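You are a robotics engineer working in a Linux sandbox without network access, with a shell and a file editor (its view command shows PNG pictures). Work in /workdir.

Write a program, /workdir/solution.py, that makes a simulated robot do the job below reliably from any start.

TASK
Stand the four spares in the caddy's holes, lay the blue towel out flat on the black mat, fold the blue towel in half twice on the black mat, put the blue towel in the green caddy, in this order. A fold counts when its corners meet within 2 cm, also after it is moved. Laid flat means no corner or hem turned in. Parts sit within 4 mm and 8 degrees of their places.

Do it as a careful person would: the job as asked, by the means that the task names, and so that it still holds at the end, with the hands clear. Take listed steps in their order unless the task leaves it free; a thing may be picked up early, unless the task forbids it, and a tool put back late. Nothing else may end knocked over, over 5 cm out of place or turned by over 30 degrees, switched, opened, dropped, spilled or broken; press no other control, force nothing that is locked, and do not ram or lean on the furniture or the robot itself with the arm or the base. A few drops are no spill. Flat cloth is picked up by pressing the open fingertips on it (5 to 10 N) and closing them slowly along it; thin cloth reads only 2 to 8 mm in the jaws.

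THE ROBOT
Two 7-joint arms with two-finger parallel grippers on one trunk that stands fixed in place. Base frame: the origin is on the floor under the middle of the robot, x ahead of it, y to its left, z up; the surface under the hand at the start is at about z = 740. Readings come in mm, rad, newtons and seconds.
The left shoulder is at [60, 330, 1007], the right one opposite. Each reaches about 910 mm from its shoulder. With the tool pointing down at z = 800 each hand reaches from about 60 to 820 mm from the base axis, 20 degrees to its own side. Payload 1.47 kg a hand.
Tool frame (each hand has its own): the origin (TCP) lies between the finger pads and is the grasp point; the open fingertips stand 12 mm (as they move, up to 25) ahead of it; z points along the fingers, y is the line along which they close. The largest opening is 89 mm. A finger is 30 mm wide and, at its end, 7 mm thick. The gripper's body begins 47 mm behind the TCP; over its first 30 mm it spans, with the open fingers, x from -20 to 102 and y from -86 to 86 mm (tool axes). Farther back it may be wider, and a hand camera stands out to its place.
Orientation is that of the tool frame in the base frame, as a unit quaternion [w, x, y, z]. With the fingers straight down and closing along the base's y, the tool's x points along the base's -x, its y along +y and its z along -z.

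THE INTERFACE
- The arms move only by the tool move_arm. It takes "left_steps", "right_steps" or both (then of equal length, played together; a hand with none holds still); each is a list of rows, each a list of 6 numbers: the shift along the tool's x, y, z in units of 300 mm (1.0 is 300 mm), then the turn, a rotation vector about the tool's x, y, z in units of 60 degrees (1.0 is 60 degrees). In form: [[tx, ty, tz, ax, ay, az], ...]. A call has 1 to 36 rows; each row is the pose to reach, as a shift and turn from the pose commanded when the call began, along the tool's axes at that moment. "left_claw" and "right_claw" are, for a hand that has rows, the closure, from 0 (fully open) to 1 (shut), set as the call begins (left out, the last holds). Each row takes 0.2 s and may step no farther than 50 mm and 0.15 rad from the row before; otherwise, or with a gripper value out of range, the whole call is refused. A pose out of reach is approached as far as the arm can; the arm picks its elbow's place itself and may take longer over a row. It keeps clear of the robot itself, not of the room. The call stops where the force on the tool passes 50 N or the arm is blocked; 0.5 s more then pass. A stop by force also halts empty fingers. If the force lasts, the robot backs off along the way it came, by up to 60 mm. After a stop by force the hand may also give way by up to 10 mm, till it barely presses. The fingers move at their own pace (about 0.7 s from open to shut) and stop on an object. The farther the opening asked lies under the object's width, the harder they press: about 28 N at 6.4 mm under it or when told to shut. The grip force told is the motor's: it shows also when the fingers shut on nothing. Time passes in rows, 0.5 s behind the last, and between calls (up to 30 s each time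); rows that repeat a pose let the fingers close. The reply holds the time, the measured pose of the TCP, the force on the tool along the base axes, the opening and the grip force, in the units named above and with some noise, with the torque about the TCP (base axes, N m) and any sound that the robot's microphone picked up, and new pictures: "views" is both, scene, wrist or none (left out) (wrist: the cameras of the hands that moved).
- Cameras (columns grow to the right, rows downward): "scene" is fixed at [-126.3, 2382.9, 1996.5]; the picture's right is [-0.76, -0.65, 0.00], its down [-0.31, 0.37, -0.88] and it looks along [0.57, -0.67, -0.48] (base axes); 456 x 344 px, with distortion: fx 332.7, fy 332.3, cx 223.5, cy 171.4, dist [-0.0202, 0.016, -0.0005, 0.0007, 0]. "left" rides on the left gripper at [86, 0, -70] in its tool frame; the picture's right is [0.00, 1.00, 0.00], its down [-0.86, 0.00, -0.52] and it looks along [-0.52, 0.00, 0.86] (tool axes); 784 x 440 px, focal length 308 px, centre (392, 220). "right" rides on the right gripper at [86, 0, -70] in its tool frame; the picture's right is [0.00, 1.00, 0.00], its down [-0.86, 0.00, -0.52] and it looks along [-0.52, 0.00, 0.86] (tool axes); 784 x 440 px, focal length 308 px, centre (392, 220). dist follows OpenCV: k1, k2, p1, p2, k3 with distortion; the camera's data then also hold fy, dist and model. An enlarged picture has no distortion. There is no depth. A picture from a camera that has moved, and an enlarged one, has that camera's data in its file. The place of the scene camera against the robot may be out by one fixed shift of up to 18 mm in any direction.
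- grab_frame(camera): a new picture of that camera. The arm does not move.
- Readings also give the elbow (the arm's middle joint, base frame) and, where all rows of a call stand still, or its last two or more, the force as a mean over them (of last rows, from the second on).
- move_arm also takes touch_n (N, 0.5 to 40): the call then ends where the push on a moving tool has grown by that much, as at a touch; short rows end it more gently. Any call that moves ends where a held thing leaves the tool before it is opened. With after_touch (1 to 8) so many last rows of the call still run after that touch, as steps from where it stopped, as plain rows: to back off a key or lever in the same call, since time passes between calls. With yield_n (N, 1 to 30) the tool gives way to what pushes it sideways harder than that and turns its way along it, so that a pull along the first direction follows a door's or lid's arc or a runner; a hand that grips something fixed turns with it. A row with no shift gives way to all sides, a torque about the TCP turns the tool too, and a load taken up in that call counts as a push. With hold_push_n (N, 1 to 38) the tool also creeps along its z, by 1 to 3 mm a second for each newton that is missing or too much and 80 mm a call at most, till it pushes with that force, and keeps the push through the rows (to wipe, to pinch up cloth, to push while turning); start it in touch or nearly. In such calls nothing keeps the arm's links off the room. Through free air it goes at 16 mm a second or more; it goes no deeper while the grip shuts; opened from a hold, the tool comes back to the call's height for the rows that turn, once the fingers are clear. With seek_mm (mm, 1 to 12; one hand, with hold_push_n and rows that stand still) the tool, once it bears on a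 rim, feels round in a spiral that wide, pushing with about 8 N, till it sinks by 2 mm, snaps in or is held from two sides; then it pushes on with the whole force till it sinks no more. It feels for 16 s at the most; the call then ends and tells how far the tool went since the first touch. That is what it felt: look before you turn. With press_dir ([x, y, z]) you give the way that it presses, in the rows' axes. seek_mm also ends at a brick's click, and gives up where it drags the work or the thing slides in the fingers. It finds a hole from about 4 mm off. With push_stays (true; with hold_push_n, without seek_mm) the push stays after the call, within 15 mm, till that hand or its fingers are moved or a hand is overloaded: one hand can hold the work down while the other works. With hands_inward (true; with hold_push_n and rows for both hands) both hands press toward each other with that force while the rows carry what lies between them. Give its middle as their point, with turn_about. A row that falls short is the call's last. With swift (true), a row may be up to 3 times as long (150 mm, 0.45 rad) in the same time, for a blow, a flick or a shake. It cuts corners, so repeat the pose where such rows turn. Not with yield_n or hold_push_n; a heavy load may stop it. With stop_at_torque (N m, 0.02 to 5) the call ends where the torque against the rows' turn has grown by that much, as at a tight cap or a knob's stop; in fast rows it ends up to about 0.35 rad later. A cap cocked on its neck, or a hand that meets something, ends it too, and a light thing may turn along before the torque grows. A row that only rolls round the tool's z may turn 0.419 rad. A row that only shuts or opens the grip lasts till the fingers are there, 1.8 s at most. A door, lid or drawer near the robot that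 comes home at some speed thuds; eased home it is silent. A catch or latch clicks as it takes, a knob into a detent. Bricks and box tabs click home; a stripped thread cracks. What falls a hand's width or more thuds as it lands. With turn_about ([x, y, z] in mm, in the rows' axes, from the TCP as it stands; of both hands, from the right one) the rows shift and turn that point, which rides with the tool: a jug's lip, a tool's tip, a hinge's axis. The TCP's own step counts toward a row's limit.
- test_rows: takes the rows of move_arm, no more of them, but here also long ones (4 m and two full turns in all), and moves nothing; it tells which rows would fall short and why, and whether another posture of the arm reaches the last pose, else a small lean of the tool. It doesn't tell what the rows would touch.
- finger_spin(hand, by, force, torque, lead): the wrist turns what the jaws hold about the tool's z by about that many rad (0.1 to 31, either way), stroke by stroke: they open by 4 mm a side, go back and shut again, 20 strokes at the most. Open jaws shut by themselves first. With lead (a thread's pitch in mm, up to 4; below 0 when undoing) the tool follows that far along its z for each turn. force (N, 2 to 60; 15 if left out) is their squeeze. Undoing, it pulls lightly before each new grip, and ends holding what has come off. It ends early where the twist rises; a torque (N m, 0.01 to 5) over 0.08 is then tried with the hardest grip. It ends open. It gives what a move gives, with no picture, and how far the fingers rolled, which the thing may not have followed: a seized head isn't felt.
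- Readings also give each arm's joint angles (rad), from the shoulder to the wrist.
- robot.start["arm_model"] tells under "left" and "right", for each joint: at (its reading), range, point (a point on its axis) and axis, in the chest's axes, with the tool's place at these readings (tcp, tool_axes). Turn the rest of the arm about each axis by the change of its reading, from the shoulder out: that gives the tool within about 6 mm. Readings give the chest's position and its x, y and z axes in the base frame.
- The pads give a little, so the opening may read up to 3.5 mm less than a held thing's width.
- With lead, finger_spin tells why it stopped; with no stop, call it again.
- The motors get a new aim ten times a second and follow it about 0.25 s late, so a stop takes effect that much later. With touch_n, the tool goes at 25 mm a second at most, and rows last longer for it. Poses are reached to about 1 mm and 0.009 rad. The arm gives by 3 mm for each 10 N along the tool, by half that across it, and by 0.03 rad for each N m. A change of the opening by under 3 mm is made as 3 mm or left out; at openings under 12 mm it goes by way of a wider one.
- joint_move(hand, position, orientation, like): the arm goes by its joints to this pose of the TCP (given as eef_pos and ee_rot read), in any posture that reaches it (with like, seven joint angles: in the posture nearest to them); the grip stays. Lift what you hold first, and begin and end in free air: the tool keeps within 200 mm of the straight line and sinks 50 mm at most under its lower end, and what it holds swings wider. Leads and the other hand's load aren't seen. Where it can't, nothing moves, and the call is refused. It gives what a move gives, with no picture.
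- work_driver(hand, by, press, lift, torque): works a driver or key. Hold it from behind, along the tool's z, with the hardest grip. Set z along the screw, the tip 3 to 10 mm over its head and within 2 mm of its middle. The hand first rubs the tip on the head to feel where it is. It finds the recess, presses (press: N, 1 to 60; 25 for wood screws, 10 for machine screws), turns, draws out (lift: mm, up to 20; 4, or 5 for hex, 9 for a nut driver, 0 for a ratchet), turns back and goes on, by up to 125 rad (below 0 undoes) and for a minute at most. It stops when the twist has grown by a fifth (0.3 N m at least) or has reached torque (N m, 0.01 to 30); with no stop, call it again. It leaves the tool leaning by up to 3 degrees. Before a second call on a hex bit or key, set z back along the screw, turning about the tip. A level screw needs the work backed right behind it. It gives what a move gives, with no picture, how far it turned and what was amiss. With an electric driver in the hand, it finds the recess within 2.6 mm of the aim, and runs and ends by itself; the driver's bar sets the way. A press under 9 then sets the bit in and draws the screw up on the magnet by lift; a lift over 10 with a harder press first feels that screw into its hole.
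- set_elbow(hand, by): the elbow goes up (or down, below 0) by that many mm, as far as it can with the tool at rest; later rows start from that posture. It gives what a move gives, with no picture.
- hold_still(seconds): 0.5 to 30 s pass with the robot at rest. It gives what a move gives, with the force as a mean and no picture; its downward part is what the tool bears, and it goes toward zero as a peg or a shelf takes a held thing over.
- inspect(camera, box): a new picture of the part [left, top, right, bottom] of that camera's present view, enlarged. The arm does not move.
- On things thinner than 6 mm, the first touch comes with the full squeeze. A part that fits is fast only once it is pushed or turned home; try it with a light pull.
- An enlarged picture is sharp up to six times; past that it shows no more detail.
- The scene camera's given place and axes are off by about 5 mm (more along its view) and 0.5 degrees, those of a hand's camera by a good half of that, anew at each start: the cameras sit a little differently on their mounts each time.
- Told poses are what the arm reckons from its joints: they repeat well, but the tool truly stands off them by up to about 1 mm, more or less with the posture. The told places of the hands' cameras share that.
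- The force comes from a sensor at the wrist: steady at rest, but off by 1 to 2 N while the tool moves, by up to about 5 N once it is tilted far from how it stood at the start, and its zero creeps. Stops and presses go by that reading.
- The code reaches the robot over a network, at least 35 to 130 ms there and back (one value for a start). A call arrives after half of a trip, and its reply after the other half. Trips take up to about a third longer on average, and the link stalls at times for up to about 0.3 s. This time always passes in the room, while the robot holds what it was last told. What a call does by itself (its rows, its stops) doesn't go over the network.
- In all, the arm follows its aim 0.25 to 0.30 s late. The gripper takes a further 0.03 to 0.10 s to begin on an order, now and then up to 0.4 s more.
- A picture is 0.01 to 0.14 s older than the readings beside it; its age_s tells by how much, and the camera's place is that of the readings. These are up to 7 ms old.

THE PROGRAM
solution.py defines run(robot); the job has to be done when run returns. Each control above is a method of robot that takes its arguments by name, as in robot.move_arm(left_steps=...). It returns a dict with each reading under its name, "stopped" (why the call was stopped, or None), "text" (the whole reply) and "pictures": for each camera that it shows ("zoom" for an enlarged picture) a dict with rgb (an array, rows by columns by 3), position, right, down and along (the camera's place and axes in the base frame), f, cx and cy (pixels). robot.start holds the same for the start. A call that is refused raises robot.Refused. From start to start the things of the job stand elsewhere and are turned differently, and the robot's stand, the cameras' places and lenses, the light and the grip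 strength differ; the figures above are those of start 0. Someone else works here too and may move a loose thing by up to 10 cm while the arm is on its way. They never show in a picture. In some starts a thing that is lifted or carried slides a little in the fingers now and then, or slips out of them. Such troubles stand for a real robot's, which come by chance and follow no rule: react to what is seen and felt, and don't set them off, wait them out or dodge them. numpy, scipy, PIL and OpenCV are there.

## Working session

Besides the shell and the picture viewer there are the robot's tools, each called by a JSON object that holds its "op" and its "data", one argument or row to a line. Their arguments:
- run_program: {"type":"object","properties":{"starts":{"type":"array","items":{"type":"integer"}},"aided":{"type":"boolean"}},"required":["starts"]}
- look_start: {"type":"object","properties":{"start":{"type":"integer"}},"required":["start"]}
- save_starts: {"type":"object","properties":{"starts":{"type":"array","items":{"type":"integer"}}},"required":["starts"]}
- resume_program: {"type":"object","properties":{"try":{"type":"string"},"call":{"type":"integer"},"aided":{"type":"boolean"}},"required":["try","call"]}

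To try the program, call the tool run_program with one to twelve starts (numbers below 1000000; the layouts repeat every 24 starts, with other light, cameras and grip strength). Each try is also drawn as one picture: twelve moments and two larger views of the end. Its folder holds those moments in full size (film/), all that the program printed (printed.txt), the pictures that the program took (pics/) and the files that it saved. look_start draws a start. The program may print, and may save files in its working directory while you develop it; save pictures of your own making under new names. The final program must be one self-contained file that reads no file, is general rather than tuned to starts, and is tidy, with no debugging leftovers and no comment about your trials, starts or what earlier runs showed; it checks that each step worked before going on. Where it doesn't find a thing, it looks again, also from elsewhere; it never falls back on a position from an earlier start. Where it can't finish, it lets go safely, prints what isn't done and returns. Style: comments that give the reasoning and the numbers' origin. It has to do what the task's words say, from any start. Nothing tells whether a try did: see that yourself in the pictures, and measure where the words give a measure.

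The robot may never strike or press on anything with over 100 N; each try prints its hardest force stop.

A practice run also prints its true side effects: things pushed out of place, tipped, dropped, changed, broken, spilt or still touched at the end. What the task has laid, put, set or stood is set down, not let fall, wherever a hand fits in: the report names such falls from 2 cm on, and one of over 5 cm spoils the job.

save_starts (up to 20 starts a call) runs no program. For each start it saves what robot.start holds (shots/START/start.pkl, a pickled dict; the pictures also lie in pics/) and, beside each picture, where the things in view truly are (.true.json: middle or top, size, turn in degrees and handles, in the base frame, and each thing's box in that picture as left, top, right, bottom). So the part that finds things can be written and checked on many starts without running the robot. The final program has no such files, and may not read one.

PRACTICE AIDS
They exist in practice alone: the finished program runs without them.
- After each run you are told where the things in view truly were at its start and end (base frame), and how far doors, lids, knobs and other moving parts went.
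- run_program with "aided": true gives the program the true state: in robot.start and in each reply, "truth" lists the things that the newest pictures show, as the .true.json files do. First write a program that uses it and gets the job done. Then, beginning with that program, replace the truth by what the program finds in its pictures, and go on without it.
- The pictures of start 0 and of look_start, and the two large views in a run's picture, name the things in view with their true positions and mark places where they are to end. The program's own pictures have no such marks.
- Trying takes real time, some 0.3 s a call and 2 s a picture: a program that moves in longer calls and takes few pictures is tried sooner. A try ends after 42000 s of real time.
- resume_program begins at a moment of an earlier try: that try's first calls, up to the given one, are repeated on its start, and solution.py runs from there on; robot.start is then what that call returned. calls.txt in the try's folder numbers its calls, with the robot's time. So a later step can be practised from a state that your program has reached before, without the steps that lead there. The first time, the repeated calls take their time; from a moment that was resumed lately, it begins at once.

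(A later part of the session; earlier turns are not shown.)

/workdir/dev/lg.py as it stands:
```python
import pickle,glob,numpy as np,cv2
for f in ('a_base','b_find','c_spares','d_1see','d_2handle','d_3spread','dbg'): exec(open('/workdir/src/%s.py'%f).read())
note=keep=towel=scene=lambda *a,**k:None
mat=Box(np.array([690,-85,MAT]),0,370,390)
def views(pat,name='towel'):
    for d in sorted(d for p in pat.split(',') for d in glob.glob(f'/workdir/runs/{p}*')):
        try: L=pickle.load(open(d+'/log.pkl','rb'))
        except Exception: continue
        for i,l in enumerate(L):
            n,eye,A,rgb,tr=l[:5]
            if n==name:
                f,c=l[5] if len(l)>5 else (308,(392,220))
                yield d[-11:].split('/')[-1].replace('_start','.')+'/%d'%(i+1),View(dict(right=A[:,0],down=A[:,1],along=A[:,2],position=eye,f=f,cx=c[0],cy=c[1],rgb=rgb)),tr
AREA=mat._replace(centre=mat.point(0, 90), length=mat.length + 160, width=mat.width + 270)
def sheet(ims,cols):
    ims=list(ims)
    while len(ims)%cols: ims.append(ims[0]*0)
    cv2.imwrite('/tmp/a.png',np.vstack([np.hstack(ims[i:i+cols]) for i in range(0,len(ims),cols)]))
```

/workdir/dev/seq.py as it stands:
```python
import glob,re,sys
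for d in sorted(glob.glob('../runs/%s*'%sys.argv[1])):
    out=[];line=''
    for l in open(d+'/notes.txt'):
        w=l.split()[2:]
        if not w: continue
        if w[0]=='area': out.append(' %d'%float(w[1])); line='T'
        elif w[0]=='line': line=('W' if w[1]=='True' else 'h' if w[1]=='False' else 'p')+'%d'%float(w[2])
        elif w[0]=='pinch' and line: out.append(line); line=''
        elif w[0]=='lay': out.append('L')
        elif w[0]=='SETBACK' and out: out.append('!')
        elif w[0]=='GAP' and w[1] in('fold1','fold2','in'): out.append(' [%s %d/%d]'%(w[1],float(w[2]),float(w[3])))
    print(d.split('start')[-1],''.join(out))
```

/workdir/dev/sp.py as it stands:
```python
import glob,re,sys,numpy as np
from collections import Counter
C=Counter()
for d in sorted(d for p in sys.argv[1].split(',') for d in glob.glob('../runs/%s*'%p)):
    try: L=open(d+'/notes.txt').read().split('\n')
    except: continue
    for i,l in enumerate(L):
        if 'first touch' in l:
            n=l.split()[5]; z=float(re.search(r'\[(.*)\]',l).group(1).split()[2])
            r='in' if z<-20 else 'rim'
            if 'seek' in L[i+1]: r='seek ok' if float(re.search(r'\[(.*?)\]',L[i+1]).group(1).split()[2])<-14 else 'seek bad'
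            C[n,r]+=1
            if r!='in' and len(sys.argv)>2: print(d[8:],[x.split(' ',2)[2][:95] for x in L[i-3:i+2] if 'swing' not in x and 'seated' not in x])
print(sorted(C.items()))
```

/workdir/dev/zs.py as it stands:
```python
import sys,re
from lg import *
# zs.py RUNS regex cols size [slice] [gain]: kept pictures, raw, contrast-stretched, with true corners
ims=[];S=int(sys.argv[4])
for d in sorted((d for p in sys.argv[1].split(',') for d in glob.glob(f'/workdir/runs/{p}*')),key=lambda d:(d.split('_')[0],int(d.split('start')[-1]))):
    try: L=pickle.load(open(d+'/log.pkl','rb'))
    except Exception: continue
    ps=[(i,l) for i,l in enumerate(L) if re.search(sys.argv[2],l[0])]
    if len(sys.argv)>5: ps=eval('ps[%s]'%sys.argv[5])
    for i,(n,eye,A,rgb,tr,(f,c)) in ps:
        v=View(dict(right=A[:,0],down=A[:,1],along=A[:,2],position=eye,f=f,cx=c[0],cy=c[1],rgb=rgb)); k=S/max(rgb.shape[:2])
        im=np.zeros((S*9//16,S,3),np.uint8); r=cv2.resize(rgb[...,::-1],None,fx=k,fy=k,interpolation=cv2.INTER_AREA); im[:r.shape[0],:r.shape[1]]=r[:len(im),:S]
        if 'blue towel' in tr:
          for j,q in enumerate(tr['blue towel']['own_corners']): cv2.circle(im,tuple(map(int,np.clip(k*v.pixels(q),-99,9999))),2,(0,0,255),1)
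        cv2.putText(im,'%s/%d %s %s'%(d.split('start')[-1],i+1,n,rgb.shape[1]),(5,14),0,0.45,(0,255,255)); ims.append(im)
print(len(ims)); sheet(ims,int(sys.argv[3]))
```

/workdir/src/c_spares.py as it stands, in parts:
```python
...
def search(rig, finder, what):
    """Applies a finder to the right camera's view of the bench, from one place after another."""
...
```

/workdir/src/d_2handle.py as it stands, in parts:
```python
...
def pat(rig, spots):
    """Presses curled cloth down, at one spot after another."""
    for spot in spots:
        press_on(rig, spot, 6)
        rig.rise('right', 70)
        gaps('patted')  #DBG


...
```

{"op": "run_program", "data": {
  "starts": [48,49,50,51,52,53,54,55,56,57,58,59],
  "aided": true
}}

```text
start 48: the program ran to its end; ended at 674 s after 371 calls; force stops 0; side effects: none; picture: runs/098_start48/film.png
truly, at the start (base frame, mm): grease pot middle [671.0, -43.0, 770.0], turned -97.0 degrees; oil phial middle [623.0, -106.0, 785.0], turned -69.0 degrees; plug carton middle [727.0, -104.0, 780.0], turned -80.0 degrees; tube spanner middle [583.0, -192.0, 778.0], turned -89.0 degrees; blue towel middle [727.0, 218.0, 759.0], its own corners [[699.0, 221.0, 741.0], [672.0, 152.0, 765.0], [665.0, 182.0, 772.0], [830.0, 277.0, 741.0]], 23% lying open; green caddy top [648.0, -405.0, 744.0], turned -90.0 degrees
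truly, at the end (base frame, mm): grease pot middle [796.0, -341.0, 771.0], turned -119.0 degrees; oil phial middle [795.0, -392.0, 786.0], turned -79.0 degrees; plug carton middle [796.0, -433.0, 781.0], turned -90.0 degrees; tube spanner middle [796.0, -475.0, 779.0], turned -119.0 degrees; blue towel middle [651.0, -378.0, 750.0], its own corners [[575.0, -317.0, 761.0], [584.0, -335.0, 748.0], [570.0, -329.0, 755.0], [583.0, -318.0, 770.0]], 25% lying open; black mat top [690.0, -85.0, 743.0], turned -90.0 degrees; green caddy top [648.0, -405.0, 744.0], turned -90.0 degrees; green caddy middle [675.0, -405.0, 757.0], turned -90.0 degrees
The job is done.
674 [24, 25, 51, 61, 55, 83, 104] ['fold1 40/39', 'fold1 12/8', 'fold2 20/19', 'in 33/25', 'in 30/22', 'caddy 27/20']
674 real 1855.9

start 49: the program ran to its end; ended at 662 s after 371 calls; force stops 0; side effects: none; picture: runs/098_start49/film.png
truly, at the start (base frame, mm): grease pot middle [620.0, -47.0, 770.0], turned -89.0 degrees; oil phial middle [707.0, -102.0, 785.0], turned -69.0 degrees; plug carton middle [709.0, -173.0, 780.0], turned -66.0 degrees; tube spanner middle [586.0, -175.0, 778.0], turned -71.0 degrees; blue towel middle [727.0, 218.0, 759.0], its own corners [[699.0, 221.0, 741.0], [672.0, 152.0, 765.0], [665.0, 182.0, 772.0], [830.0, 277.0, 741.0]], 23% lying open; black mat top [690.0, -85.0, 743.0], turned -90.0 degrees; green caddy top [648.0, -405.0, 744.0], turned -90.0 degrees; green caddy middle [675.0, -405.0, 757.0], turned -90.0 degrees
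truly, at the end (base frame, mm): grease pot middle [795.0, -340.0, 771.0], turned -100.0 degrees; oil phial middle [795.0, -391.0, 786.0], turned -79.0 degrees; plug carton middle [796.0, -434.0, 781.0], turned -90.0 degrees; tube spanner middle [795.0, -475.0, 779.0], turned -101.0 degrees; blue towel middle [646.0, -379.0, 749.0], its own corners [[565.0, -321.0, 745.0], [567.0, -325.0, 763.0], [560.0, -320.0, 752.0], [569.0, -317.0, 765.0]], 26% lying open; black mat top [690.0, -85.0, 743.0], turned -90.0 degrees; green caddy top [648.0, -405.0, 744.0], turned -90.0 degrees; green caddy middle [675.0, -405.0, 757.0], turned -90.0 degrees
The job is done.
662 [24, 31, 27, 51, 86, 84, 104] ['fold1 42/38', 'fold1 18/8', 'fold2 25/20', 'in 23/16', 'in 21/18', 'caddy 20/9']
662 real 1911.2

start 50: the program ran to its end; ended at 662 s after 370 calls; force stops 0; side effects: none; picture: runs/098_start50/film.png
truly, at the start (base frame, mm): grease pot middle [667.0, 8.0, 770.0], turned -114.0 degrees; oil phial middle [695.0, -90.0, 785.0], turned -99.0 degrees; plug carton middle [683.0, -198.0, 780.0], turned -113.0 degrees; tube spanner middle [627.0, -121.0, 778.0], turned -95.0 degrees; blue towel middle [727.0, 218.0, 759.0], its own corners [[699.0, 221.0, 741.0], [672.0, 152.0, 765.0], [665.0, 182.0, 772.0], [830.0, 277.0, 741.0]], 23% lying open; green caddy top [648.0, -405.0, 744.0], turned -90.0 degrees; green caddy middle [675.0, -405.0, 757.0], turned -90.0 degrees
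truly, at the end (base frame, mm): grease pot middle [796.0, -341.0, 771.0], turned -123.0 degrees; oil phial middle [795.0, -391.0, 786.0], turned -102.0 degrees; plug carton middle [795.0, -435.0, 781.0], turned -90.0 degrees; tube spanner middle [795.0, -474.0, 779.0], turned -126.0 degrees; blue towel middle [652.0, -375.0, 749.0], its own corners [[573.0, -316.0, 770.0], [574.0, -316.0, 757.0], [572.0, -316.0, 756.0], [571.0, -319.0, 759.0]], 25% lying open; black mat top [690.0, -85.0, 743.0], turned -90.0 degrees; green caddy top [648.0, -405.0, 744.0], turned -90.0 degrees; green caddy middle [675.0, -405.0, 757.0], turned -90.0 degrees
Trying again: a move was stopped (stopped in row 3 (right hand): the held thing left the tool; the commanded pose is now the measured one).
Trying again: a move was stopped (stopped in row 3 (right hand): the held thing left the tool; the commanded pose is now the measured one).
The job is done.
662 [24, 28, 60, 54, 77, 105] ['fold1 27/26', 'fold1 3/2', 'fold2 13/12', 'in 20/9', 'in 17/7', 'caddy 14/4']
662 real 1740.3

start 51: the program ran to its end; ended at 1199 s after 645 calls; force stops 1, the hardest at 56 N; side effects: none; picture: runs/098_start51/film.png
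truly, at the start (base frame, mm): grease pot middle [676.0, -16.0, 770.0], turned -111.0 degrees; oil phial middle [718.0, -226.0, 785.0], turned -101.0 degrees; plug carton middle [743.0, -152.0, 780.0], turned -83.0 degrees; tube spanner middle [608.0, -121.0, 778.0], turned -63.0 degrees; blue towel middle [727.0, 218.0, 759.0], its own corners [[699.0, 221.0, 741.0], [672.0, 152.0, 765.0], [665.0, 182.0, 772.0], [830.0, 277.0, 741.0]], 23% lying open; black mat top [690.0, -85.0, 743.0], turned -90.0 degrees; green caddy top [648.0, -405.0, 744.0], turned -90.0 degrees
truly, at the end (base frame, mm): grease pot middle [792.0, -339.0, 771.0], turned -140.0 degrees; oil phial middle [792.0, -390.0, 786.0], turned -98.0 degrees; plug carton middle [793.0, -434.0, 781.0], turned -90.0 degrees; tube spanner middle [792.0, -473.0, 779.0], turned -93.0 degrees; blue towel middle [651.0, -375.0, 750.0], its own corners [[582.0, -317.0, 771.0], [580.0, -318.0, 770.0], [568.0, -317.0, 754.0], [574.0, -317.0, 763.0]], 25% lying open; black mat top [690.0, -85.0, 743.0], turned -90.0 degrees; green caddy top [645.0, -405.0, 744.0], turned -90.0 degrees; green caddy middle [672.0, -405.0, 757.0], turned -90.0 degrees
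Trying again: a move was stopped (stopped in row 4 (right hand): the held thing left the tool; the commanded pose is now the measured one).
Trying again: a move was stopped (stopped in row 3 (right hand): the held thing left the tool; the commanded pose is now the measured one).
Trying again: a move was stopped (stopped in row 3 (right hand): the held thing left the tool; the commanded pose is now the measured one).
Trying again: the grease pot is not between the fingers.
Trying again: a move was stopped (stopped in row 3 (right hand): the held thing left the tool; the commanded pose is now the measured one).
The job is done.
1199 [24, 25, 57, 42, 25, 31, 29, 36, 71, 61, 65, 101, 92, 104] ['fold1 27/27', 'fold1 6/3', 'fold2 8/8', 'in 22/18', 'in 24/18', 'caddy 22/14']
1199 real 2989.1

start 52: the program ran to its end; ended at 1048 s after 555 calls; force stops 0; side effects: none; picture: runs/098_start52/film.png
truly, at the start (base frame, mm): grease pot middle [662.0, -25.0, 770.0], turned -92.0 degrees; oil phial middle [657.0, -200.0, 785.0], turned -98.0 degrees; plug carton middle [725.0, -171.0, 780.0], turned -102.0 degrees; tube spanner middle [599.0, -175.0, 778.0], turned -108.0 degrees; blue towel middle [727.0, 218.0, 759.0], its own corners [[699.0, 221.0, 741.0], [672.0, 152.0, 765.0], [665.0, 182.0, 772.0], [830.0, 277.0, 741.0]], 23% lying open; black mat top [690.0, -85.0, 743.0], turned -90.0 degrees; green caddy top [648.0, -405.0, 744.0], turned -90.0 degrees; green caddy middle [675.0, -405.0, 757.0], turned -90.0 degrees
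truly, at the end (base frame, mm): grease pot middle [795.0, -341.0, 771.0], turned -101.0 degrees; oil phial middle [795.0, -392.0, 786.0], turned -109.0 degrees; plug carton middle [796.0, -433.0, 781.0], turned -90.0 degrees; tube spanner middle [795.0, -474.0, 779.0], turned -138.0 degrees; blue towel middle [652.0, -374.0, 749.0], its own corners [[574.0, -317.0, 759.0], [578.0, -316.0, 772.0], [569.0, -319.0, 759.0], [576.0, -316.0, 762.0]], 25% lying open; black mat top [690.0, -85.0, 743.0], turned -90.0 degrees; green caddy top [648.0, -405.0, 744.0], turned -90.0 degrees; green caddy middle [675.0, -405.0, 757.0], turned -90.0 degrees
Trying again: a move was stopped (stopped in row 1 (left hand): the held thing left the tool; the commanded pose is now the measured one).
Trying again: a move was stopped (stopped in row 1 (left hand): the held thing left the tool; the commanded pose is now the measured one).
The job is done.
1048 [24, 28, 32, 37, 26, 40, 72, 76, 76, 58, 82, 75, 80, 76, 47, 76, 105] ['fold1 36/36', 'fold1 9/4', 'fold2 33/30', 'in 23/18', 'in 23/20', 'caddy 16/9']
1048 real 3091.2

start 53: the program ran to its end; ended at 658 s after 375 calls; force stops 0; side effects: none; picture: runs/098_start53/film.png
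truly, at the start (base frame, mm): grease pot middle [641.0, -32.0, 770.0], turned -106.0 degrees; oil phial middle [735.0, -223.0, 785.0], turned -78.0 degrees; plug carton middle [659.0, -211.0, 780.0], turned -124.0 degrees; tube spanner middle [610.0, -180.0, 778.0], turned -96.0 degrees; blue towel middle [727.0, 218.0, 759.0], its own corners [[699.0, 221.0, 741.0], [672.0, 152.0, 765.0], [665.0, 182.0, 772.0], [830.0, 277.0, 741.0]], 23% lying open; black mat top [690.0, -85.0, 743.0], turned -90.0 degrees; green caddy top [648.0, -405.0, 744.0], turned -90.0 degrees
truly, at the end (base frame, mm): grease pot middle [795.0, -341.0, 771.0], turned -122.0 degrees; oil phial middle [796.0, -391.0, 786.0], turned -78.0 degrees; plug carton middle [796.0, -433.0, 781.0], turned -90.0 degrees; tube spanner middle [795.0, -474.0, 779.0], turned -126.0 degrees; blue towel middle [649.0, -381.0, 749.0], its own corners [[565.0, -316.0, 759.0], [568.0, -316.0, 747.0], [564.0, -337.0, 745.0], [566.0, -326.0, 763.0]], 26% lying open; black mat top [690.0, -85.0, 743.0], turned -90.0 degrees; green caddy top [648.0, -405.0, 744.0], turned -90.0 degrees; green caddy middle [675.0, -405.0, 757.0], turned -90.0 degrees
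Trying again: a move was stopped (stopped in row 3 (right hand): the held thing left the tool; the commanded pose is now the measured one).
The job is done.
658 [24, 28, 46, 60, 80, 90, 105] ['fold1 33/33', 'fold1 7/3', 'fold2 35/31', 'in 21/17', 'in 22/18', 'caddy 25/21']
658 real 1927.9

start 54: the program ran to its end; ended at 695 s after 395 calls; force stops 0; side effects: none; picture: runs/098_start54/film.png
truly, at the start (base frame, mm): grease pot middle [555.0, -72.0, 770.0], turned -118.0 degrees; oil phial middle [700.0, -113.0, 785.0], turned -92.0 degrees; plug carton middle [671.0, -229.0, 780.0], turned -71.0 degrees; tube spanner middle [614.0, -135.0, 778.0], turned -111.0 degrees; blue towel middle [727.0, 218.0, 759.0], its own corners [[699.0, 221.0, 741.0], [672.0, 152.0, 765.0], [665.0, 182.0, 772.0], [830.0, 277.0, 741.0]], 23% lying open; black mat top [690.0, -85.0, 743.0], turned -90.0 degrees; green caddy top [648.0, -405.0, 744.0], turned -90.0 degrees
truly, at the end (base frame, mm): grease pot middle [796.0, -341.0, 771.0], turned -128.0 degrees; oil phial middle [795.0, -390.0, 786.0], turned -102.0 degrees; plug carton middle [794.0, -434.0, 781.0], turned -90.0 degrees; tube spanner middle [795.0, -474.0, 779.0], turned -141.0 degrees; blue towel middle [654.0, -385.0, 749.0], its own corners [[584.0, -316.0, 756.0], [572.0, -322.0, 760.0], [573.0, -319.0, 747.0], [576.0, -331.0, 746.0]], 26% lying open; black mat top [690.0, -85.0, 743.0], turned -90.0 degrees; green caddy top [648.0, -405.0, 744.0], turned -90.0 degrees; green caddy middle [675.0, -405.0, 757.0], turned -90.0 degrees
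Trying again: the right hand has no cloth in it.
The job is done.
695 [24, 19, 27, 62, 26, 27, 49, 81, 105] ['fold1 29/29', 'fold1 10/4', 'fold2 15/13', 'in 18/16', 'in 19/17', 'caddy 19/17']
695 real 2147.4

start 55: the program ran to its end; ended at 557 s after 312 calls; force stops 0; side effects: none; picture: runs/098_start55/film.png
truly, at the start (base frame, mm): grease pot middle [581.0, -98.0, 770.0], turned -98.0 degrees; oil phial middle [753.0, -174.0, 785.0], turned -130.0 degrees; plug carton middle [671.0, -171.0, 780.0], turned -115.0 degrees; tube spanner middle [697.0, -227.0, 778.0], turned -89.0 degrees; blue towel middle [727.0, 218.0, 759.0], its own corners [[699.0, 221.0, 741.0], [672.0, 152.0, 765.0], [665.0, 182.0, 772.0], [830.0, 277.0, 741.0]], 23% lying open; black mat top [690.0, -85.0, 743.0], turned -90.0 degrees; green caddy top [648.0, -405.0, 744.0], turned -90.0 degrees; green caddy middle [675.0, -405.0, 757.0], turned -90.0 degrees
truly, at the end (base frame, mm): grease pot middle [795.0, -342.0, 771.0], turned -107.0 degrees; oil phial middle [794.0, -392.0, 786.0], turned -140.0 degrees; plug carton middle [795.0, -434.0, 781.0], turned -90.0 degrees; tube spanner middle [795.0, -475.0, 779.0], turned -122.0 degrees; blue towel middle [657.0, -384.0, 749.0], its own corners [[579.0, -318.0, 756.0], [585.0, -316.0, 747.0], [584.0, -316.0, 754.0], [583.0, -316.0, 756.0]], 25% lying open; black mat top [690.0, -85.0, 743.0], turned -90.0 degrees; green caddy top [648.0, -405.0, 744.0], turned -90.0 degrees; green caddy middle [675.0, -405.0, 757.0], turned -90.0 degrees
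The job is done.
557 [24, 23, 49, 82, 104] ['fold1 29/28', 'fold1 13/8', 'fold2 17/13', 'in 23/23', 'in 23/22', 'caddy 11/6']
557 real 1583.3

start 56: the program ran to its end; ended at 564 s after 329 calls; force stops 0; side effects: none; picture: runs/098_start56/film.png
truly, at the start (base frame, mm): grease pot middle [600.0, -59.0, 770.0], turned -120.0 degrees; oil phial middle [727.0, -76.0, 785.0], turned -116.0 degrees; plug carton middle [649.0, -213.0, 780.0], turned -61.0 degrees; tube spanner middle [727.0, -166.0, 778.0], turned -106.0 degrees; blue towel middle [727.0, 218.0, 759.0], its own corners [[699.0, 221.0, 741.0], [672.0, 152.0, 765.0], [665.0, 182.0, 772.0], [830.0, 277.0, 741.0]], 23% lying open; black mat top [690.0, -85.0, 743.0], turned -90.0 degrees; green caddy top [648.0, -405.0, 744.0], turned -90.0 degrees; green caddy middle [675.0, -405.0, 757.0], turned -90.0 degrees
truly, at the end (base frame, mm): grease pot middle [796.0, -341.0, 771.0], turned -129.0 degrees; oil phial middle [795.0, -391.0, 786.0], turned -124.0 degrees; plug carton middle [796.0, -434.0, 781.0], turned -90.0 degrees; tube spanner middle [795.0, -474.0, 779.0], turned -136.0 degrees; blue towel middle [645.0, -381.0, 749.0], its own corners [[557.0, -321.0, 753.0], [562.0, -321.0, 747.0], [560.0, -321.0, 746.0], [560.0, -324.0, 754.0]], 26% lying open; black mat top [690.0, -85.0, 743.0], turned -90.0 degrees; green caddy top [648.0, -405.0, 744.0], turned -90.0 degrees; green caddy middle [675.0, -405.0, 757.0], turned -90.0 degrees
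The job is done.
564 [24, 26, 60, 56, 87, 104] ['fold1 28/28', 'fold1 5/3', 'fold2 13/8', 'in 13/11', 'in 13/11', 'caddy 8/5']
564 real 1643.9

start 57: the program ran to its end; ended at 881 s after 482 calls; force stops 0; side effects: none; picture: runs/098_start57/film.png
truly, at the start (base frame, mm): grease pot middle [625.0, -60.0, 770.0], turned -82.0 degrees; oil phial middle [658.0, -211.0, 785.0], turned -69.0 degrees; plug carton middle [749.0, -152.0, 780.0], turned -126.0 degrees; tube spanner middle [579.0, -140.0, 778.0], turned -103.0 degrees; blue towel middle [727.0, 218.0, 759.0], its own corners [[699.0, 221.0, 741.0], [672.0, 152.0, 765.0], [665.0, 182.0, 772.0], [830.0, 277.0, 741.0]], 23% lying open; black mat top [690.0, -85.0, 743.0], turned -90.0 degrees; green caddy top [648.0, -405.0, 744.0], turned -90.0 degrees; green caddy middle [675.0, -405.0, 757.0], turned -90.0 degrees
truly, at the end (base frame, mm): grease pot middle [795.0, -342.0, 771.0], turned -117.0 degrees; oil phial middle [795.0, -390.0, 786.0], turned -77.0 degrees; plug carton middle [795.0, -433.0, 781.0], turned -180.0 degrees; tube spanner middle [796.0, -475.0, 779.0], turned -134.0 degrees; blue towel middle [652.0, -376.0, 750.0], its own corners [[572.0, -316.0, 745.0], [572.0, -320.0, 764.0], [578.0, -316.0, 772.0], [576.0, -316.0, 747.0]], 25% lying open; black mat top [690.0, -85.0, 743.0], turned -90.0 degrees; green caddy top [648.0, -405.0, 744.0], turned -90.0 degrees; green caddy middle [675.0, -405.0, 757.0], turned -90.0 degrees
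Trying again: a move was stopped (stopped in row 3 (right hand): the held thing left the tool; the commanded pose is now the measured one).
The job is done.
880 [24, 31, 38, 61, 47, 68, 73, 55, 82, 104] ['fold1 30/30', 'fold1 11/6', 'fold2 10/10', 'in 20/20', 'in 23/20', 'caddy 27/7']
880 real 2334.4

start 58: the program ran to its end; ended at 598 s after 350 calls; force stops 0; side effects: none; picture: runs/098_start58/film.png
truly, at the start (base frame, mm): grease pot middle [580.0, -43.0, 770.0], turned -114.0 degrees; oil phial middle [715.0, -149.0, 785.0], turned -63.0 degrees; plug carton middle [651.0, -173.0, 780.0], turned -59.0 degrees; tube spanner middle [736.0, -233.0, 778.0], turned -70.0 degrees; blue towel middle [727.0, 218.0, 759.0], its own corners [[699.0, 221.0, 741.0], [672.0, 152.0, 765.0], [665.0, 182.0, 772.0], [830.0, 277.0, 741.0]], 23% lying open; black mat top [690.0, -85.0, 743.0], turned -90.0 degrees; green caddy top [648.0, -405.0, 744.0], turned -90.0 degrees; green caddy middle [675.0, -405.0, 757.0], turned -90.0 degrees
truly, at the end (base frame, mm): grease pot middle [795.0, -341.0, 771.0], turned -125.0 degrees; oil phial middle [796.0, -392.0, 786.0], turned -77.0 degrees; plug carton middle [795.0, -434.0, 781.0], turned -90.0 degrees; tube spanner middle [795.0, -475.0, 779.0], turned -94.0 degrees; blue towel middle [652.0, -379.0, 749.0], its own corners [[581.0, -316.0, 764.0], [573.0, -322.0, 753.0], [567.0, -322.0, 755.0], [574.0, -316.0, 756.0]], 26% lying open; black mat top [690.0, -85.0, 743.0], turned -90.0 degrees; green caddy top [648.0, -405.0, 744.0], turned -90.0 degrees; green caddy middle [675.0, -405.0, 757.0], turned -90.0 degrees
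Trying again: a move was stopped (stopped in row 3 (right hand): the held thing left the tool; the commanded pose is now the measured one).
The job is done.
598 [24, 31, 51, 57, 101, 105] ['fold1 36/36', 'fold1 8/2', 'fold2 6/4', 'in 24/22', 'in 25/24', 'caddy 17/15']
598 real 1642.3

start 59: the program ran to its end; ended at 858 s after 461 calls; force stops 0; side effects: none; picture: runs/098_start59/film.png
truly, at the start (base frame, mm): grease pot middle [678.0, -50.0, 770.0], turned -74.0 degrees; oil phial middle [619.0, -136.0, 785.0], turned -127.0 degrees; plug carton middle [670.0, -190.0, 780.0], turned -69.0 degrees; tube spanner middle [716.0, -227.0, 778.0], turned -114.0 degrees; blue towel middle [727.0, 218.0, 759.0], its own corners [[699.0, 221.0, 741.0], [672.0, 152.0, 765.0], [665.0, 182.0, 772.0], [830.0, 277.0, 741.0]], 23% lying open; black mat top [690.0, -85.0, 743.0], turned -90.0 degrees; green caddy top [648.0, -405.0, 744.0], turned -90.0 degrees; green caddy middle [675.0, -405.0, 757.0], turned -90.0 degrees
truly, at the end (base frame, mm): grease pot middle [795.0, -340.0, 771.0], turned -85.0 degrees; oil phial middle [795.0, -390.0, 786.0], turned -138.0 degrees; plug carton middle [794.0, -434.0, 781.0], turned -90.0 degrees; tube spanner middle [795.0, -474.0, 779.0], turned -114.0 degrees; blue towel middle [648.0, -381.0, 749.0], its own corners [[564.0, -335.0, 746.0], [561.0, -336.0, 758.0], [554.0, -326.0, 745.0], [566.0, -334.0, 747.0]], 26% lying open; black mat top [690.0, -85.0, 743.0], turned -90.0 degrees; green caddy top [648.0, -405.0, 744.0], turned -90.0 degrees; green caddy middle [675.0, -405.0, 757.0], turned -90.0 degrees
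The job is done.
857 [24, 39, 37, 65, 72, 76, 79, 57, 85, 105] ['fold1 29/29', 'fold1 23/17', 'fold2 18/10', 'in 18/14', 'in 18/14', 'caddy 17/14']
857 real 2417.0
```

```bash
cd /workdir/dev && cat > st.py <<'E'
import glob,re,sys,numpy as np
def load(pat):
    for d in sorted((d for p in pat.split(',') for d in glob.glob('../runs/%s*'%p)),key=lambda d:(d.split('_')[0],int(d.split('start')[-1]))):
        S=[]
        for l in open(d+'/notes.txt'):
            m=re.search(r' ST (.*) N .* (\[\[.*\]\])',l)
            if m: S.append((m.group(1),np.array(eval(m.group(2)))))
        yield d.split('start')[-1],S,d
def f(v): return '('+','.join('%d'%x for x in v)+')'
if __name__=='__main__':
  for n,S,d in load(sys.argv[1]):
    out=[];two=False
    for t,c in S:
        if t.startswith('pile'): two=True
        if t=='flat': two=False
        if t.startswith('pressed'): 
            if two==(sys.argv[2]=='2'): out.append('>'+f(np.array(t[9:-1].split(),float)))
            continue
        if sys.argv[2]=='1' and not two and t.startswith('far'): out.append('%s N%s F%s B%s'%(t,f(c[0]-c[1]),f(c[2]-c[3]),f(c[3]-[700,0,743])))
        if sys.argv[2]=='2' and two and t!='slid': out.append('%s %s'%(t,''.join(f(c[k]-c[3]) for k in (2,0,1)))+(' B'+f(c[3]) if t[-1]=='0' else ''))
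    print(n,' | '.join(out))
E
python3 st.py 098 1; echo; python3 st.py 098 2; python3 seq.py 098; grep "ears\|turn out" ../runs/098*/notes.txt | cut -c1-150; python3 sp.py 098; grep -c probe ../runs/098*/notes.txt | cut -d: -f2 | tr '\n' ' '
```

```text
48 far0 N(17,-2,35) F(29,-27,-8) B(-16,4,17) | far1 N(17,-2,35) F(26,-24,-7) B(-12,1,12) | >(-29,5) | far2 N(-8,-8,8) F(-7,11,4) B(-12,2,12) | >(8,-12) | far3 N(-6,-6,9) F(-3,3,5) B(-10,2,12)
49 far0 N(-2,-14,11) F(-4,-38,18) B(3,11,2) | far1 N(-2,-14,12) F(-1,-35,16) B(3,11,2) | >(-3,17) | far2 N(-5,1,12) F(-4,-25,18) B(3,12,2) | >(4,27) | far3 N(-6,5,12) F(-5,0,18) B(3,12,1) | >(7,0) | far3 N(-4,7,13) F(-2,-3,18) B(3,12,1)
50 far0 N(0,-25,-4) F(-7,-26,4) B(15,9,1) | far1 N(0,-25,-4) F(-7,-26,4) B(15,9,1) | >(-3,24) | far2 N(-2,-4,-2) F(-10,-13,2) B(15,9,1) | >(11,14) | far3 N(1,1,2) F(-2,-2,2) B(15,9,1)
51 far0 N(5,-23,4) F(4,-27,5) B(8,8,1) | far1 N(5,-23,4) F(4,-27,5) B(8,8,1) | >(-7,22) | far2 N(1,-5,-2) F(-3,-5,9) B(9,8,1) | >(4,6) | far3 N(1,-3,0) F(0,-1,6) B(9,9,1)
52 far0 N(6,-9,20) F(19,-31,2) B(-9,10,1) | far1 N(6,-9,20) F(19,-31,2) B(-9,10,1) | >(-22,12) | far2 N(-1,-4,-2) F(-4,-2,8) B(-9,10,1)
53 far0 N(7,-5,11) F(10,-32,5) B(-8,11,1) | far1 N(7,-5,11) F(10,-32,5) B(-8,11,1) | >(-13,9) | far2 N(-1,-3,2) F(-2,-14,7) B(-8,11,1) | >(2,16) | far3 N(-1,-2,2) F(-3,-1,7) B(-8,11,1)
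54 far0 N(-2,-24,3) F(-3,-29,-1) B(12,9,5) | far1 N(-2,-24,3) F(-3,-29,-1) B(12,9,5) | >(-3,24) | far2 N(-6,-4,6) F(-6,-14,1) B(13,9,4) | >(6,15) | far3 N(-4,0,10) F(-3,-1,1) B(13,10,3)
55 far0 N(-2,-27,6) F(7,-28,7) B(5,6,1) | far1 N(-2,-27,6) F(7,-28,7) B(5,6,1) | >(-10,26) | far2 N(-6,-6,-2) F(-3,1,13) B(5,6,2)
56 far0 N(0,-26,-2) F(-6,-28,-1) B(12,11,7) | far1 N(0,-26,-2) F(-6,-28,-1) B(12,11,7) | >(-3,25) | far2 N(-2,-5,-3) F(-9,-11,2) B(12,12,6) | >(10,12) | far3 N(1,3,2) F(-2,-1,5) B(13,12,4)
57 far0 N(-10,-29,4) F(-9,-21,-1) B(20,-5,6) | far1 N(-10,-29,4) F(-9,-21,-1) B(20,-5,6) | >(-3,26) | far2 N(-12,-6,0) F(-12,-8,0) B(20,-5,6) | >(13,9) | far3 N(-6,-3,9) F(-3,0,1) B(21,-4,5)
58 far0 N(23,3,13) F(20,-30,-7) B(1,7,9) | far1 N(23,3,13) F(20,-30,-7) B(1,7,9) | >(-23,3) | far2 N(-3,-1,5) F(-3,-4,0) B(1,8,5) | >(4,5) | far3 N(-2,-1,8) F(0,-1,2) B(1,8,5)
59 far0 N(-7,-24,9) F(-5,-29,-2) B(13,10,6) | far1 N(-7,-24,9) F(-5,-29,-2) B(13,10,6) | >(-3,24) | far2 N(-15,-4,12) F(-6,-18,0) B(13,10,6) | >(6,19) | far3 N(-17,1,13) F(-6,5,1) B(13,10,5) | >(7,-6) | far3 N(-17,4,16) F(-1,-2,1) B(14,10,4)

48 pile0 (-4,7,3)(-17,-9,-4)(-11,4,5) B(690,0,755) | turned (-15,0,-4)(-27,-28,-7)(-38,-13,2) | before (-10,-9,-4)(-3,-38,-7)(-19,-34,2) | on rim (-12,-9,-4)(-5,-38,-7)(-21,-32,0) | laid (-10,2,-10)(-6,-24,-24)(-18,-15,-17) | caddy0 (-8,2,-8)(-4,-20,-22)(-17,-13,-10) B(583,-319,770) | >(14,7) | caddy1 (-8,1,-9)(1,-17,-22)(-13,-11,-15)
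49 pile0 (2,-7,16)(-11,2,8)(-16,-5,16) B(702,12,744) | >(14,3) | pile1 (12,-6,14)(-1,4,7)(-4,-3,17) | turned (8,7,14)(-10,2,6)(-10,-5,16) | before (5,9,15)(-7,-4,7)(-3,-9,15) | on rim (5,8,15)(-7,-5,8)(-3,-11,15) | laid (3,-1,23)(-7,-7,10)(-3,-16,17) | caddy0 (3,2,19)(-7,-7,7)(-3,-16,14) B(565,-321,745) | >(1,16) | caddy1 (4,4,20)(-5,1,7)(2,-4,18)
50 pile0 (1,-3,1)(5,2,3)(12,-2,5) B(712,7,744) | >(-12,2) | pile1 (-1,-3,2)(1,3,4)(5,2,5) | turned (1,-3,2)(0,5,4)(-16,-1,5) | before (4,-1,2)(-3,3,5)(-6,-13,6) | on rim (3,-1,2)(-3,4,6)(-7,-13,6) | laid (3,0,4)(1,1,20)(-2,-8,13) | caddy0 (1,0,2)(-1,0,17)(-4,-6,7) B(572,-316,756) | >(5,7) | caddy1 (2,0,1)(1,0,14)(-1,-3,3)
51 pile0 (-1,-2,2)(-1,-3,3)(-4,4,4) B(705,10,744) | turned (0,-2,2)(-8,-3,2)(-27,-1,0) | before (2,-1,2)(-3,-7,2)(-18,-19,0) | on rim (2,-2,2)(-3,-8,2)(-19,-20,0) | laid (2,0,5)(-2,-1,4)(-14,-5,-8) | caddy0 (3,0,6)(-2,-1,4)(-14,-6,-10) B(574,-317,763) | >(16,6) | caddy1 (8,0,8)(6,-1,7)(-6,0,-9)
52 pile0 (-5,-4,5)(-8,-6,6)(-31,1,9) B(693,10,744) | >(28,-4) | pile1 (1,-5,2)(11,-6,3)(-4,-4,9) | turned (-7,-6,5)(-8,-3,7)(-24,-13,7) | before (-2,-10,5)(-4,-8,7)(-10,-26,7) | on rim (-3,-9,4)(-5,-7,7)(-12,-24,6) | laid (-4,-4,-6)(-6,-1,-1)(-12,-12,-13) | caddy0 (-5,-1,-7)(-5,0,-1)(-15,-14,-12) B(577,-316,761) | >(13,15) | caddy1 (-2,-1,-3)(2,0,10)(-7,-3,-3)
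53 pile0 (15,-4,3)(12,0,13)(-15,0,22) B(691,11,744) | >(26,-1) | pile1 (22,-5,1)(30,-4,10)(14,-3,15) | turned (14,14,1)(10,15,12)(1,5,13) | before (2,20,1)(-1,18,12)(-2,4,14) | on rim (2,20,1)(-1,18,12)(-2,4,13) | laid (1,10,14)(-3,9,19)(-1,-1,14) | caddy0 (2,16,1)(-2,15,11)(-2,-2,13) B(564,-337,745) | >(2,14) | caddy1 (4,21,2)(1,21,14)(2,11,18)
54 pile0 (-1,-3,2)(10,-3,0)(12,-5,8) B(704,12,744) | >(-10,3) | pile1 (-1,-2,1)(6,-1,1)(7,-1,9) | turned (-20,-8,-2)(-17,2,-2)(-19,2,7) | before (-11,-19,-3)(-13,-9,-3)(-14,-10,6) | on rim (-11,-21,-3)(-14,-10,-3)(-15,-11,7) | laid (-8,-14,-10)(-11,-3,-8)(-11,-5,5) | caddy0 (-8,-15,-10)(-11,-3,-9)(-12,-6,4) B(584,-316,756)
55 pile0 (-1,0,1)(-2,-4,5)(-12,3,9) B(708,5,746) | >(12,-5) | pile1 (-1,0,2)(5,-6,4)(0,-1,8) | turned (-4,0,0)(-7,0,1)(-27,2,3) | before (-3,-2,1)(-5,-4,2)(-22,-14,4) | on rim (-3,-2,1)(-5,-5,2)(-22,-13,3) | laid (-2,-2,0)(-5,-3,2)(-20,-10,1) | caddy0 (-4,-1,2)(-6,-2,3)(-19,-12,6) B(585,-316,746) | >(17,12) | caddy1 (-1,0,7)(-2,0,9)(-6,-2,9)
56 pile0 (-3,-1,1)(-5,0,7)(-7,-4,8) B(713,12,747) | turned (0,-2,2)(-5,-2,8)(-3,-5,9) | before (2,-2,2)(-2,-4,7)(2,-5,9) | on rim (2,-2,1)(-3,-2,7)(2,-5,7) | laid (2,-2,2)(-2,-3,8)(2,-9,8) | caddy0 (2,-2,2)(-2,-3,8)(1,-11,7) B(560,-321,746) | >(-1,11) | caddy1 (2,0,1)(-3,0,7)(0,-3,8)
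57 pile0 (-2,-2,1)(-4,2,2)(-8,7,3) B(718,-6,748) | >(7,-8) | pile1 (1,-5,1)(1,-2,3)(-2,2,6) | turned (3,1,1)(-7,2,6)(-22,-3,11) | before (1,2,2)(-6,-3,6)(-11,-17,12) | on rim (2,2,1)(-5,-3,4)(-11,-15,8) | laid (1,0,2)(-2,-2,3)(-8,-18,6) | caddy0 (1,0,5)(-2,-2,9)(-9,-18,13) B(572,-316,745) | >(9,19) | caddy1 (4,0,2)(6,0,27)(0,-4,19)
58 pile0 (0,-4,1)(-1,-2,4)(-3,-1,5) B(700,8,746) | turned (2,-3,2)(-19,-11,3)(-26,-10,2) | before (3,0,2)(-7,-21,2)(-12,-24,1) | on rim (3,0,1)(-8,-20,1)(-13,-23,0) | laid (3,0,1)(-9,-15,-10)(-14,-14,-9) | caddy0 (3,0,1)(-9,-15,-9)(-15,-16,-8) B(574,-316,757) | >(14,12) | caddy1 (7,0,8)(-1,-6,-3)(-7,-6,-1)
59 pile0 (1,-4,1)(8,-3,0)(-1,-10,13) B(704,14,745) | >(4,9) | pile1 (1,-1,1)(10,7,-1)(0,0,13) | turned (0,0,1)(-4,14,-1)(-3,2,12) | before (1,-1,1)(-9,9,-1)(-3,0,12) | on rim (1,-1,2)(-10,9,0)(-4,0,12) | laid (1,-3,1)(-10,6,-1)(-4,-6,12) | caddy0 (0,-3,1)(-11,6,-1)(-5,-6,12) B(564,-335,746) | >(1,9) | caddy1 (2,1,1)(-10,9,-1)(-3,-1,12)
48  24T 25p259 51p323 61p378 56h327 83W353L 104T [fold1 40/39] [fold1 12/8] [fold2 20/19] [in 33/25] [in 30/22]
49  24T 31p152 27h237 51h274 86W315 84W348L 104T [fold1 42/38] [fold1 18/8] [fold2 25/20] [in 23/16] [in 21/19]
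50  24T 28p246 60h239 54h344 77W350L 105T [fold1 27/26] [fold1 3/2] [fold2 13/12] [in 20/9] [in 17/7]
51  24T 25p250 57p348 42p328 26p300 31p285 29T 36p342 71W345L 61p384 65W338L 101W343 92W350L 104T [fold1 27/27] [fold1 6/3] [fold2 8/8] [in 22/18] [in 24/18]
52  24T 28p250 32p222 37p254 26p247 40h187 72! 76! 77p357 58h329 82W324 75W265 80W305 76T 47h298 76W354L 105T [fold1 36/36] [fold1 9/4] [fold2 33/30] [in 23/18] [in 23/20]
53  24T 28p238 46p280 60h247 80W317 90W347L 105T [fold1 33/33] [fold1 7/3] [fold2 36/31] [in 21/17] [in 22/18]
54  24T 20p255 27p255 62W262! 26p140 27p225 49W311 81W346L 105T [fold1 29/29] [fold1 10/4] [fold2 15/13] [in 19/16] [in 19/17]
55  24T 23p212 49h283 82W345L 104T [fold1 29/28] [fold1 13/8] [fold2 17/13] [in 23/23] [in 23/22]
56  24T 26p249 60h310 56h340 87W346L 104T [fold1 28/28] [fold1 5/3] [fold2 13/8] [in 13/11] [in 13/11]
57  24T 31p131 38h189 61p378 47h291 68W280 73p342 55h345 82W355L 104T [fold1 30/30] [fold1 11/6] [fold2 10/10] [in 20/20] [in 24/20]
58  24T 31p235 52p336 57h289 101W344L 105T [fold1 36/36] [fold1 8/2] [fold2 6/4] [in 24/22] [in 25/24]
59  24T 39p157 37h286 65W276 72W274 76W294 79p388 57h322 85W349L 105T [fold1 29/29] [fold1 23/17] [fold2 18/10] [in 18/14] [in 18/14]
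../runs/098_start51/notes.txt:807 #435 turn out None
../runs/098_start51/notes.txt:816 #441 ears [(89, 14), (85, 6), (89, 5), (93, 0)]
../runs/098_start51/notes.txt:827 #445 turn out None
../runs/098_start51/notes.txt:835 #451 ears [(92, 12), (83, 7), (90, 4), (93, 1)]
../runs/098_start51/notes.txt:847 #455 turn out None
../runs/098_start51/notes.txt:857 #461 ears [(91, 12), (85, 5), (88, 5), (93, 1)]
../runs/098_start51/notes.txt:975 #516 turn out None
../runs/098_start51/notes.txt:983 #522 ears [(87, 4), (89, 7), (89, 7), (90, 0)]
../runs/098_start57/notes.txt:640 #345 turn out None
../runs/098_start57/notes.txt:648 #351 ears [(102, 2), (86, 5), (90, 3), (84, 4)]
../runs/098_start59/notes.txt:572 #298 turn out None
../runs/098_start59/notes.txt:580 #304 ears [(91, 4), (88, 5), (90, 8), (88, 1)]
../runs/098_start59/notes.txt:591 #308 turn out None
../runs/098_start59/notes.txt:597 #314 ears [(91, 4), (90, 4), (92, 7), (88, 1)]
[(('carton', 'in'), 12), (('phial', 'in'), 11), (('phial', 'seek ok'), 1), (('pot', 'in'), 11), (('pot', 'seek ok'), 1), (('spanner', 'in'), 12)]
7 5 4 5 4 4 5 5 4 8 4 6 
```

```bash
cd /workdir/dev && python3 zs.py 098 'far1|pile0' 4 480
```

```text
24
```

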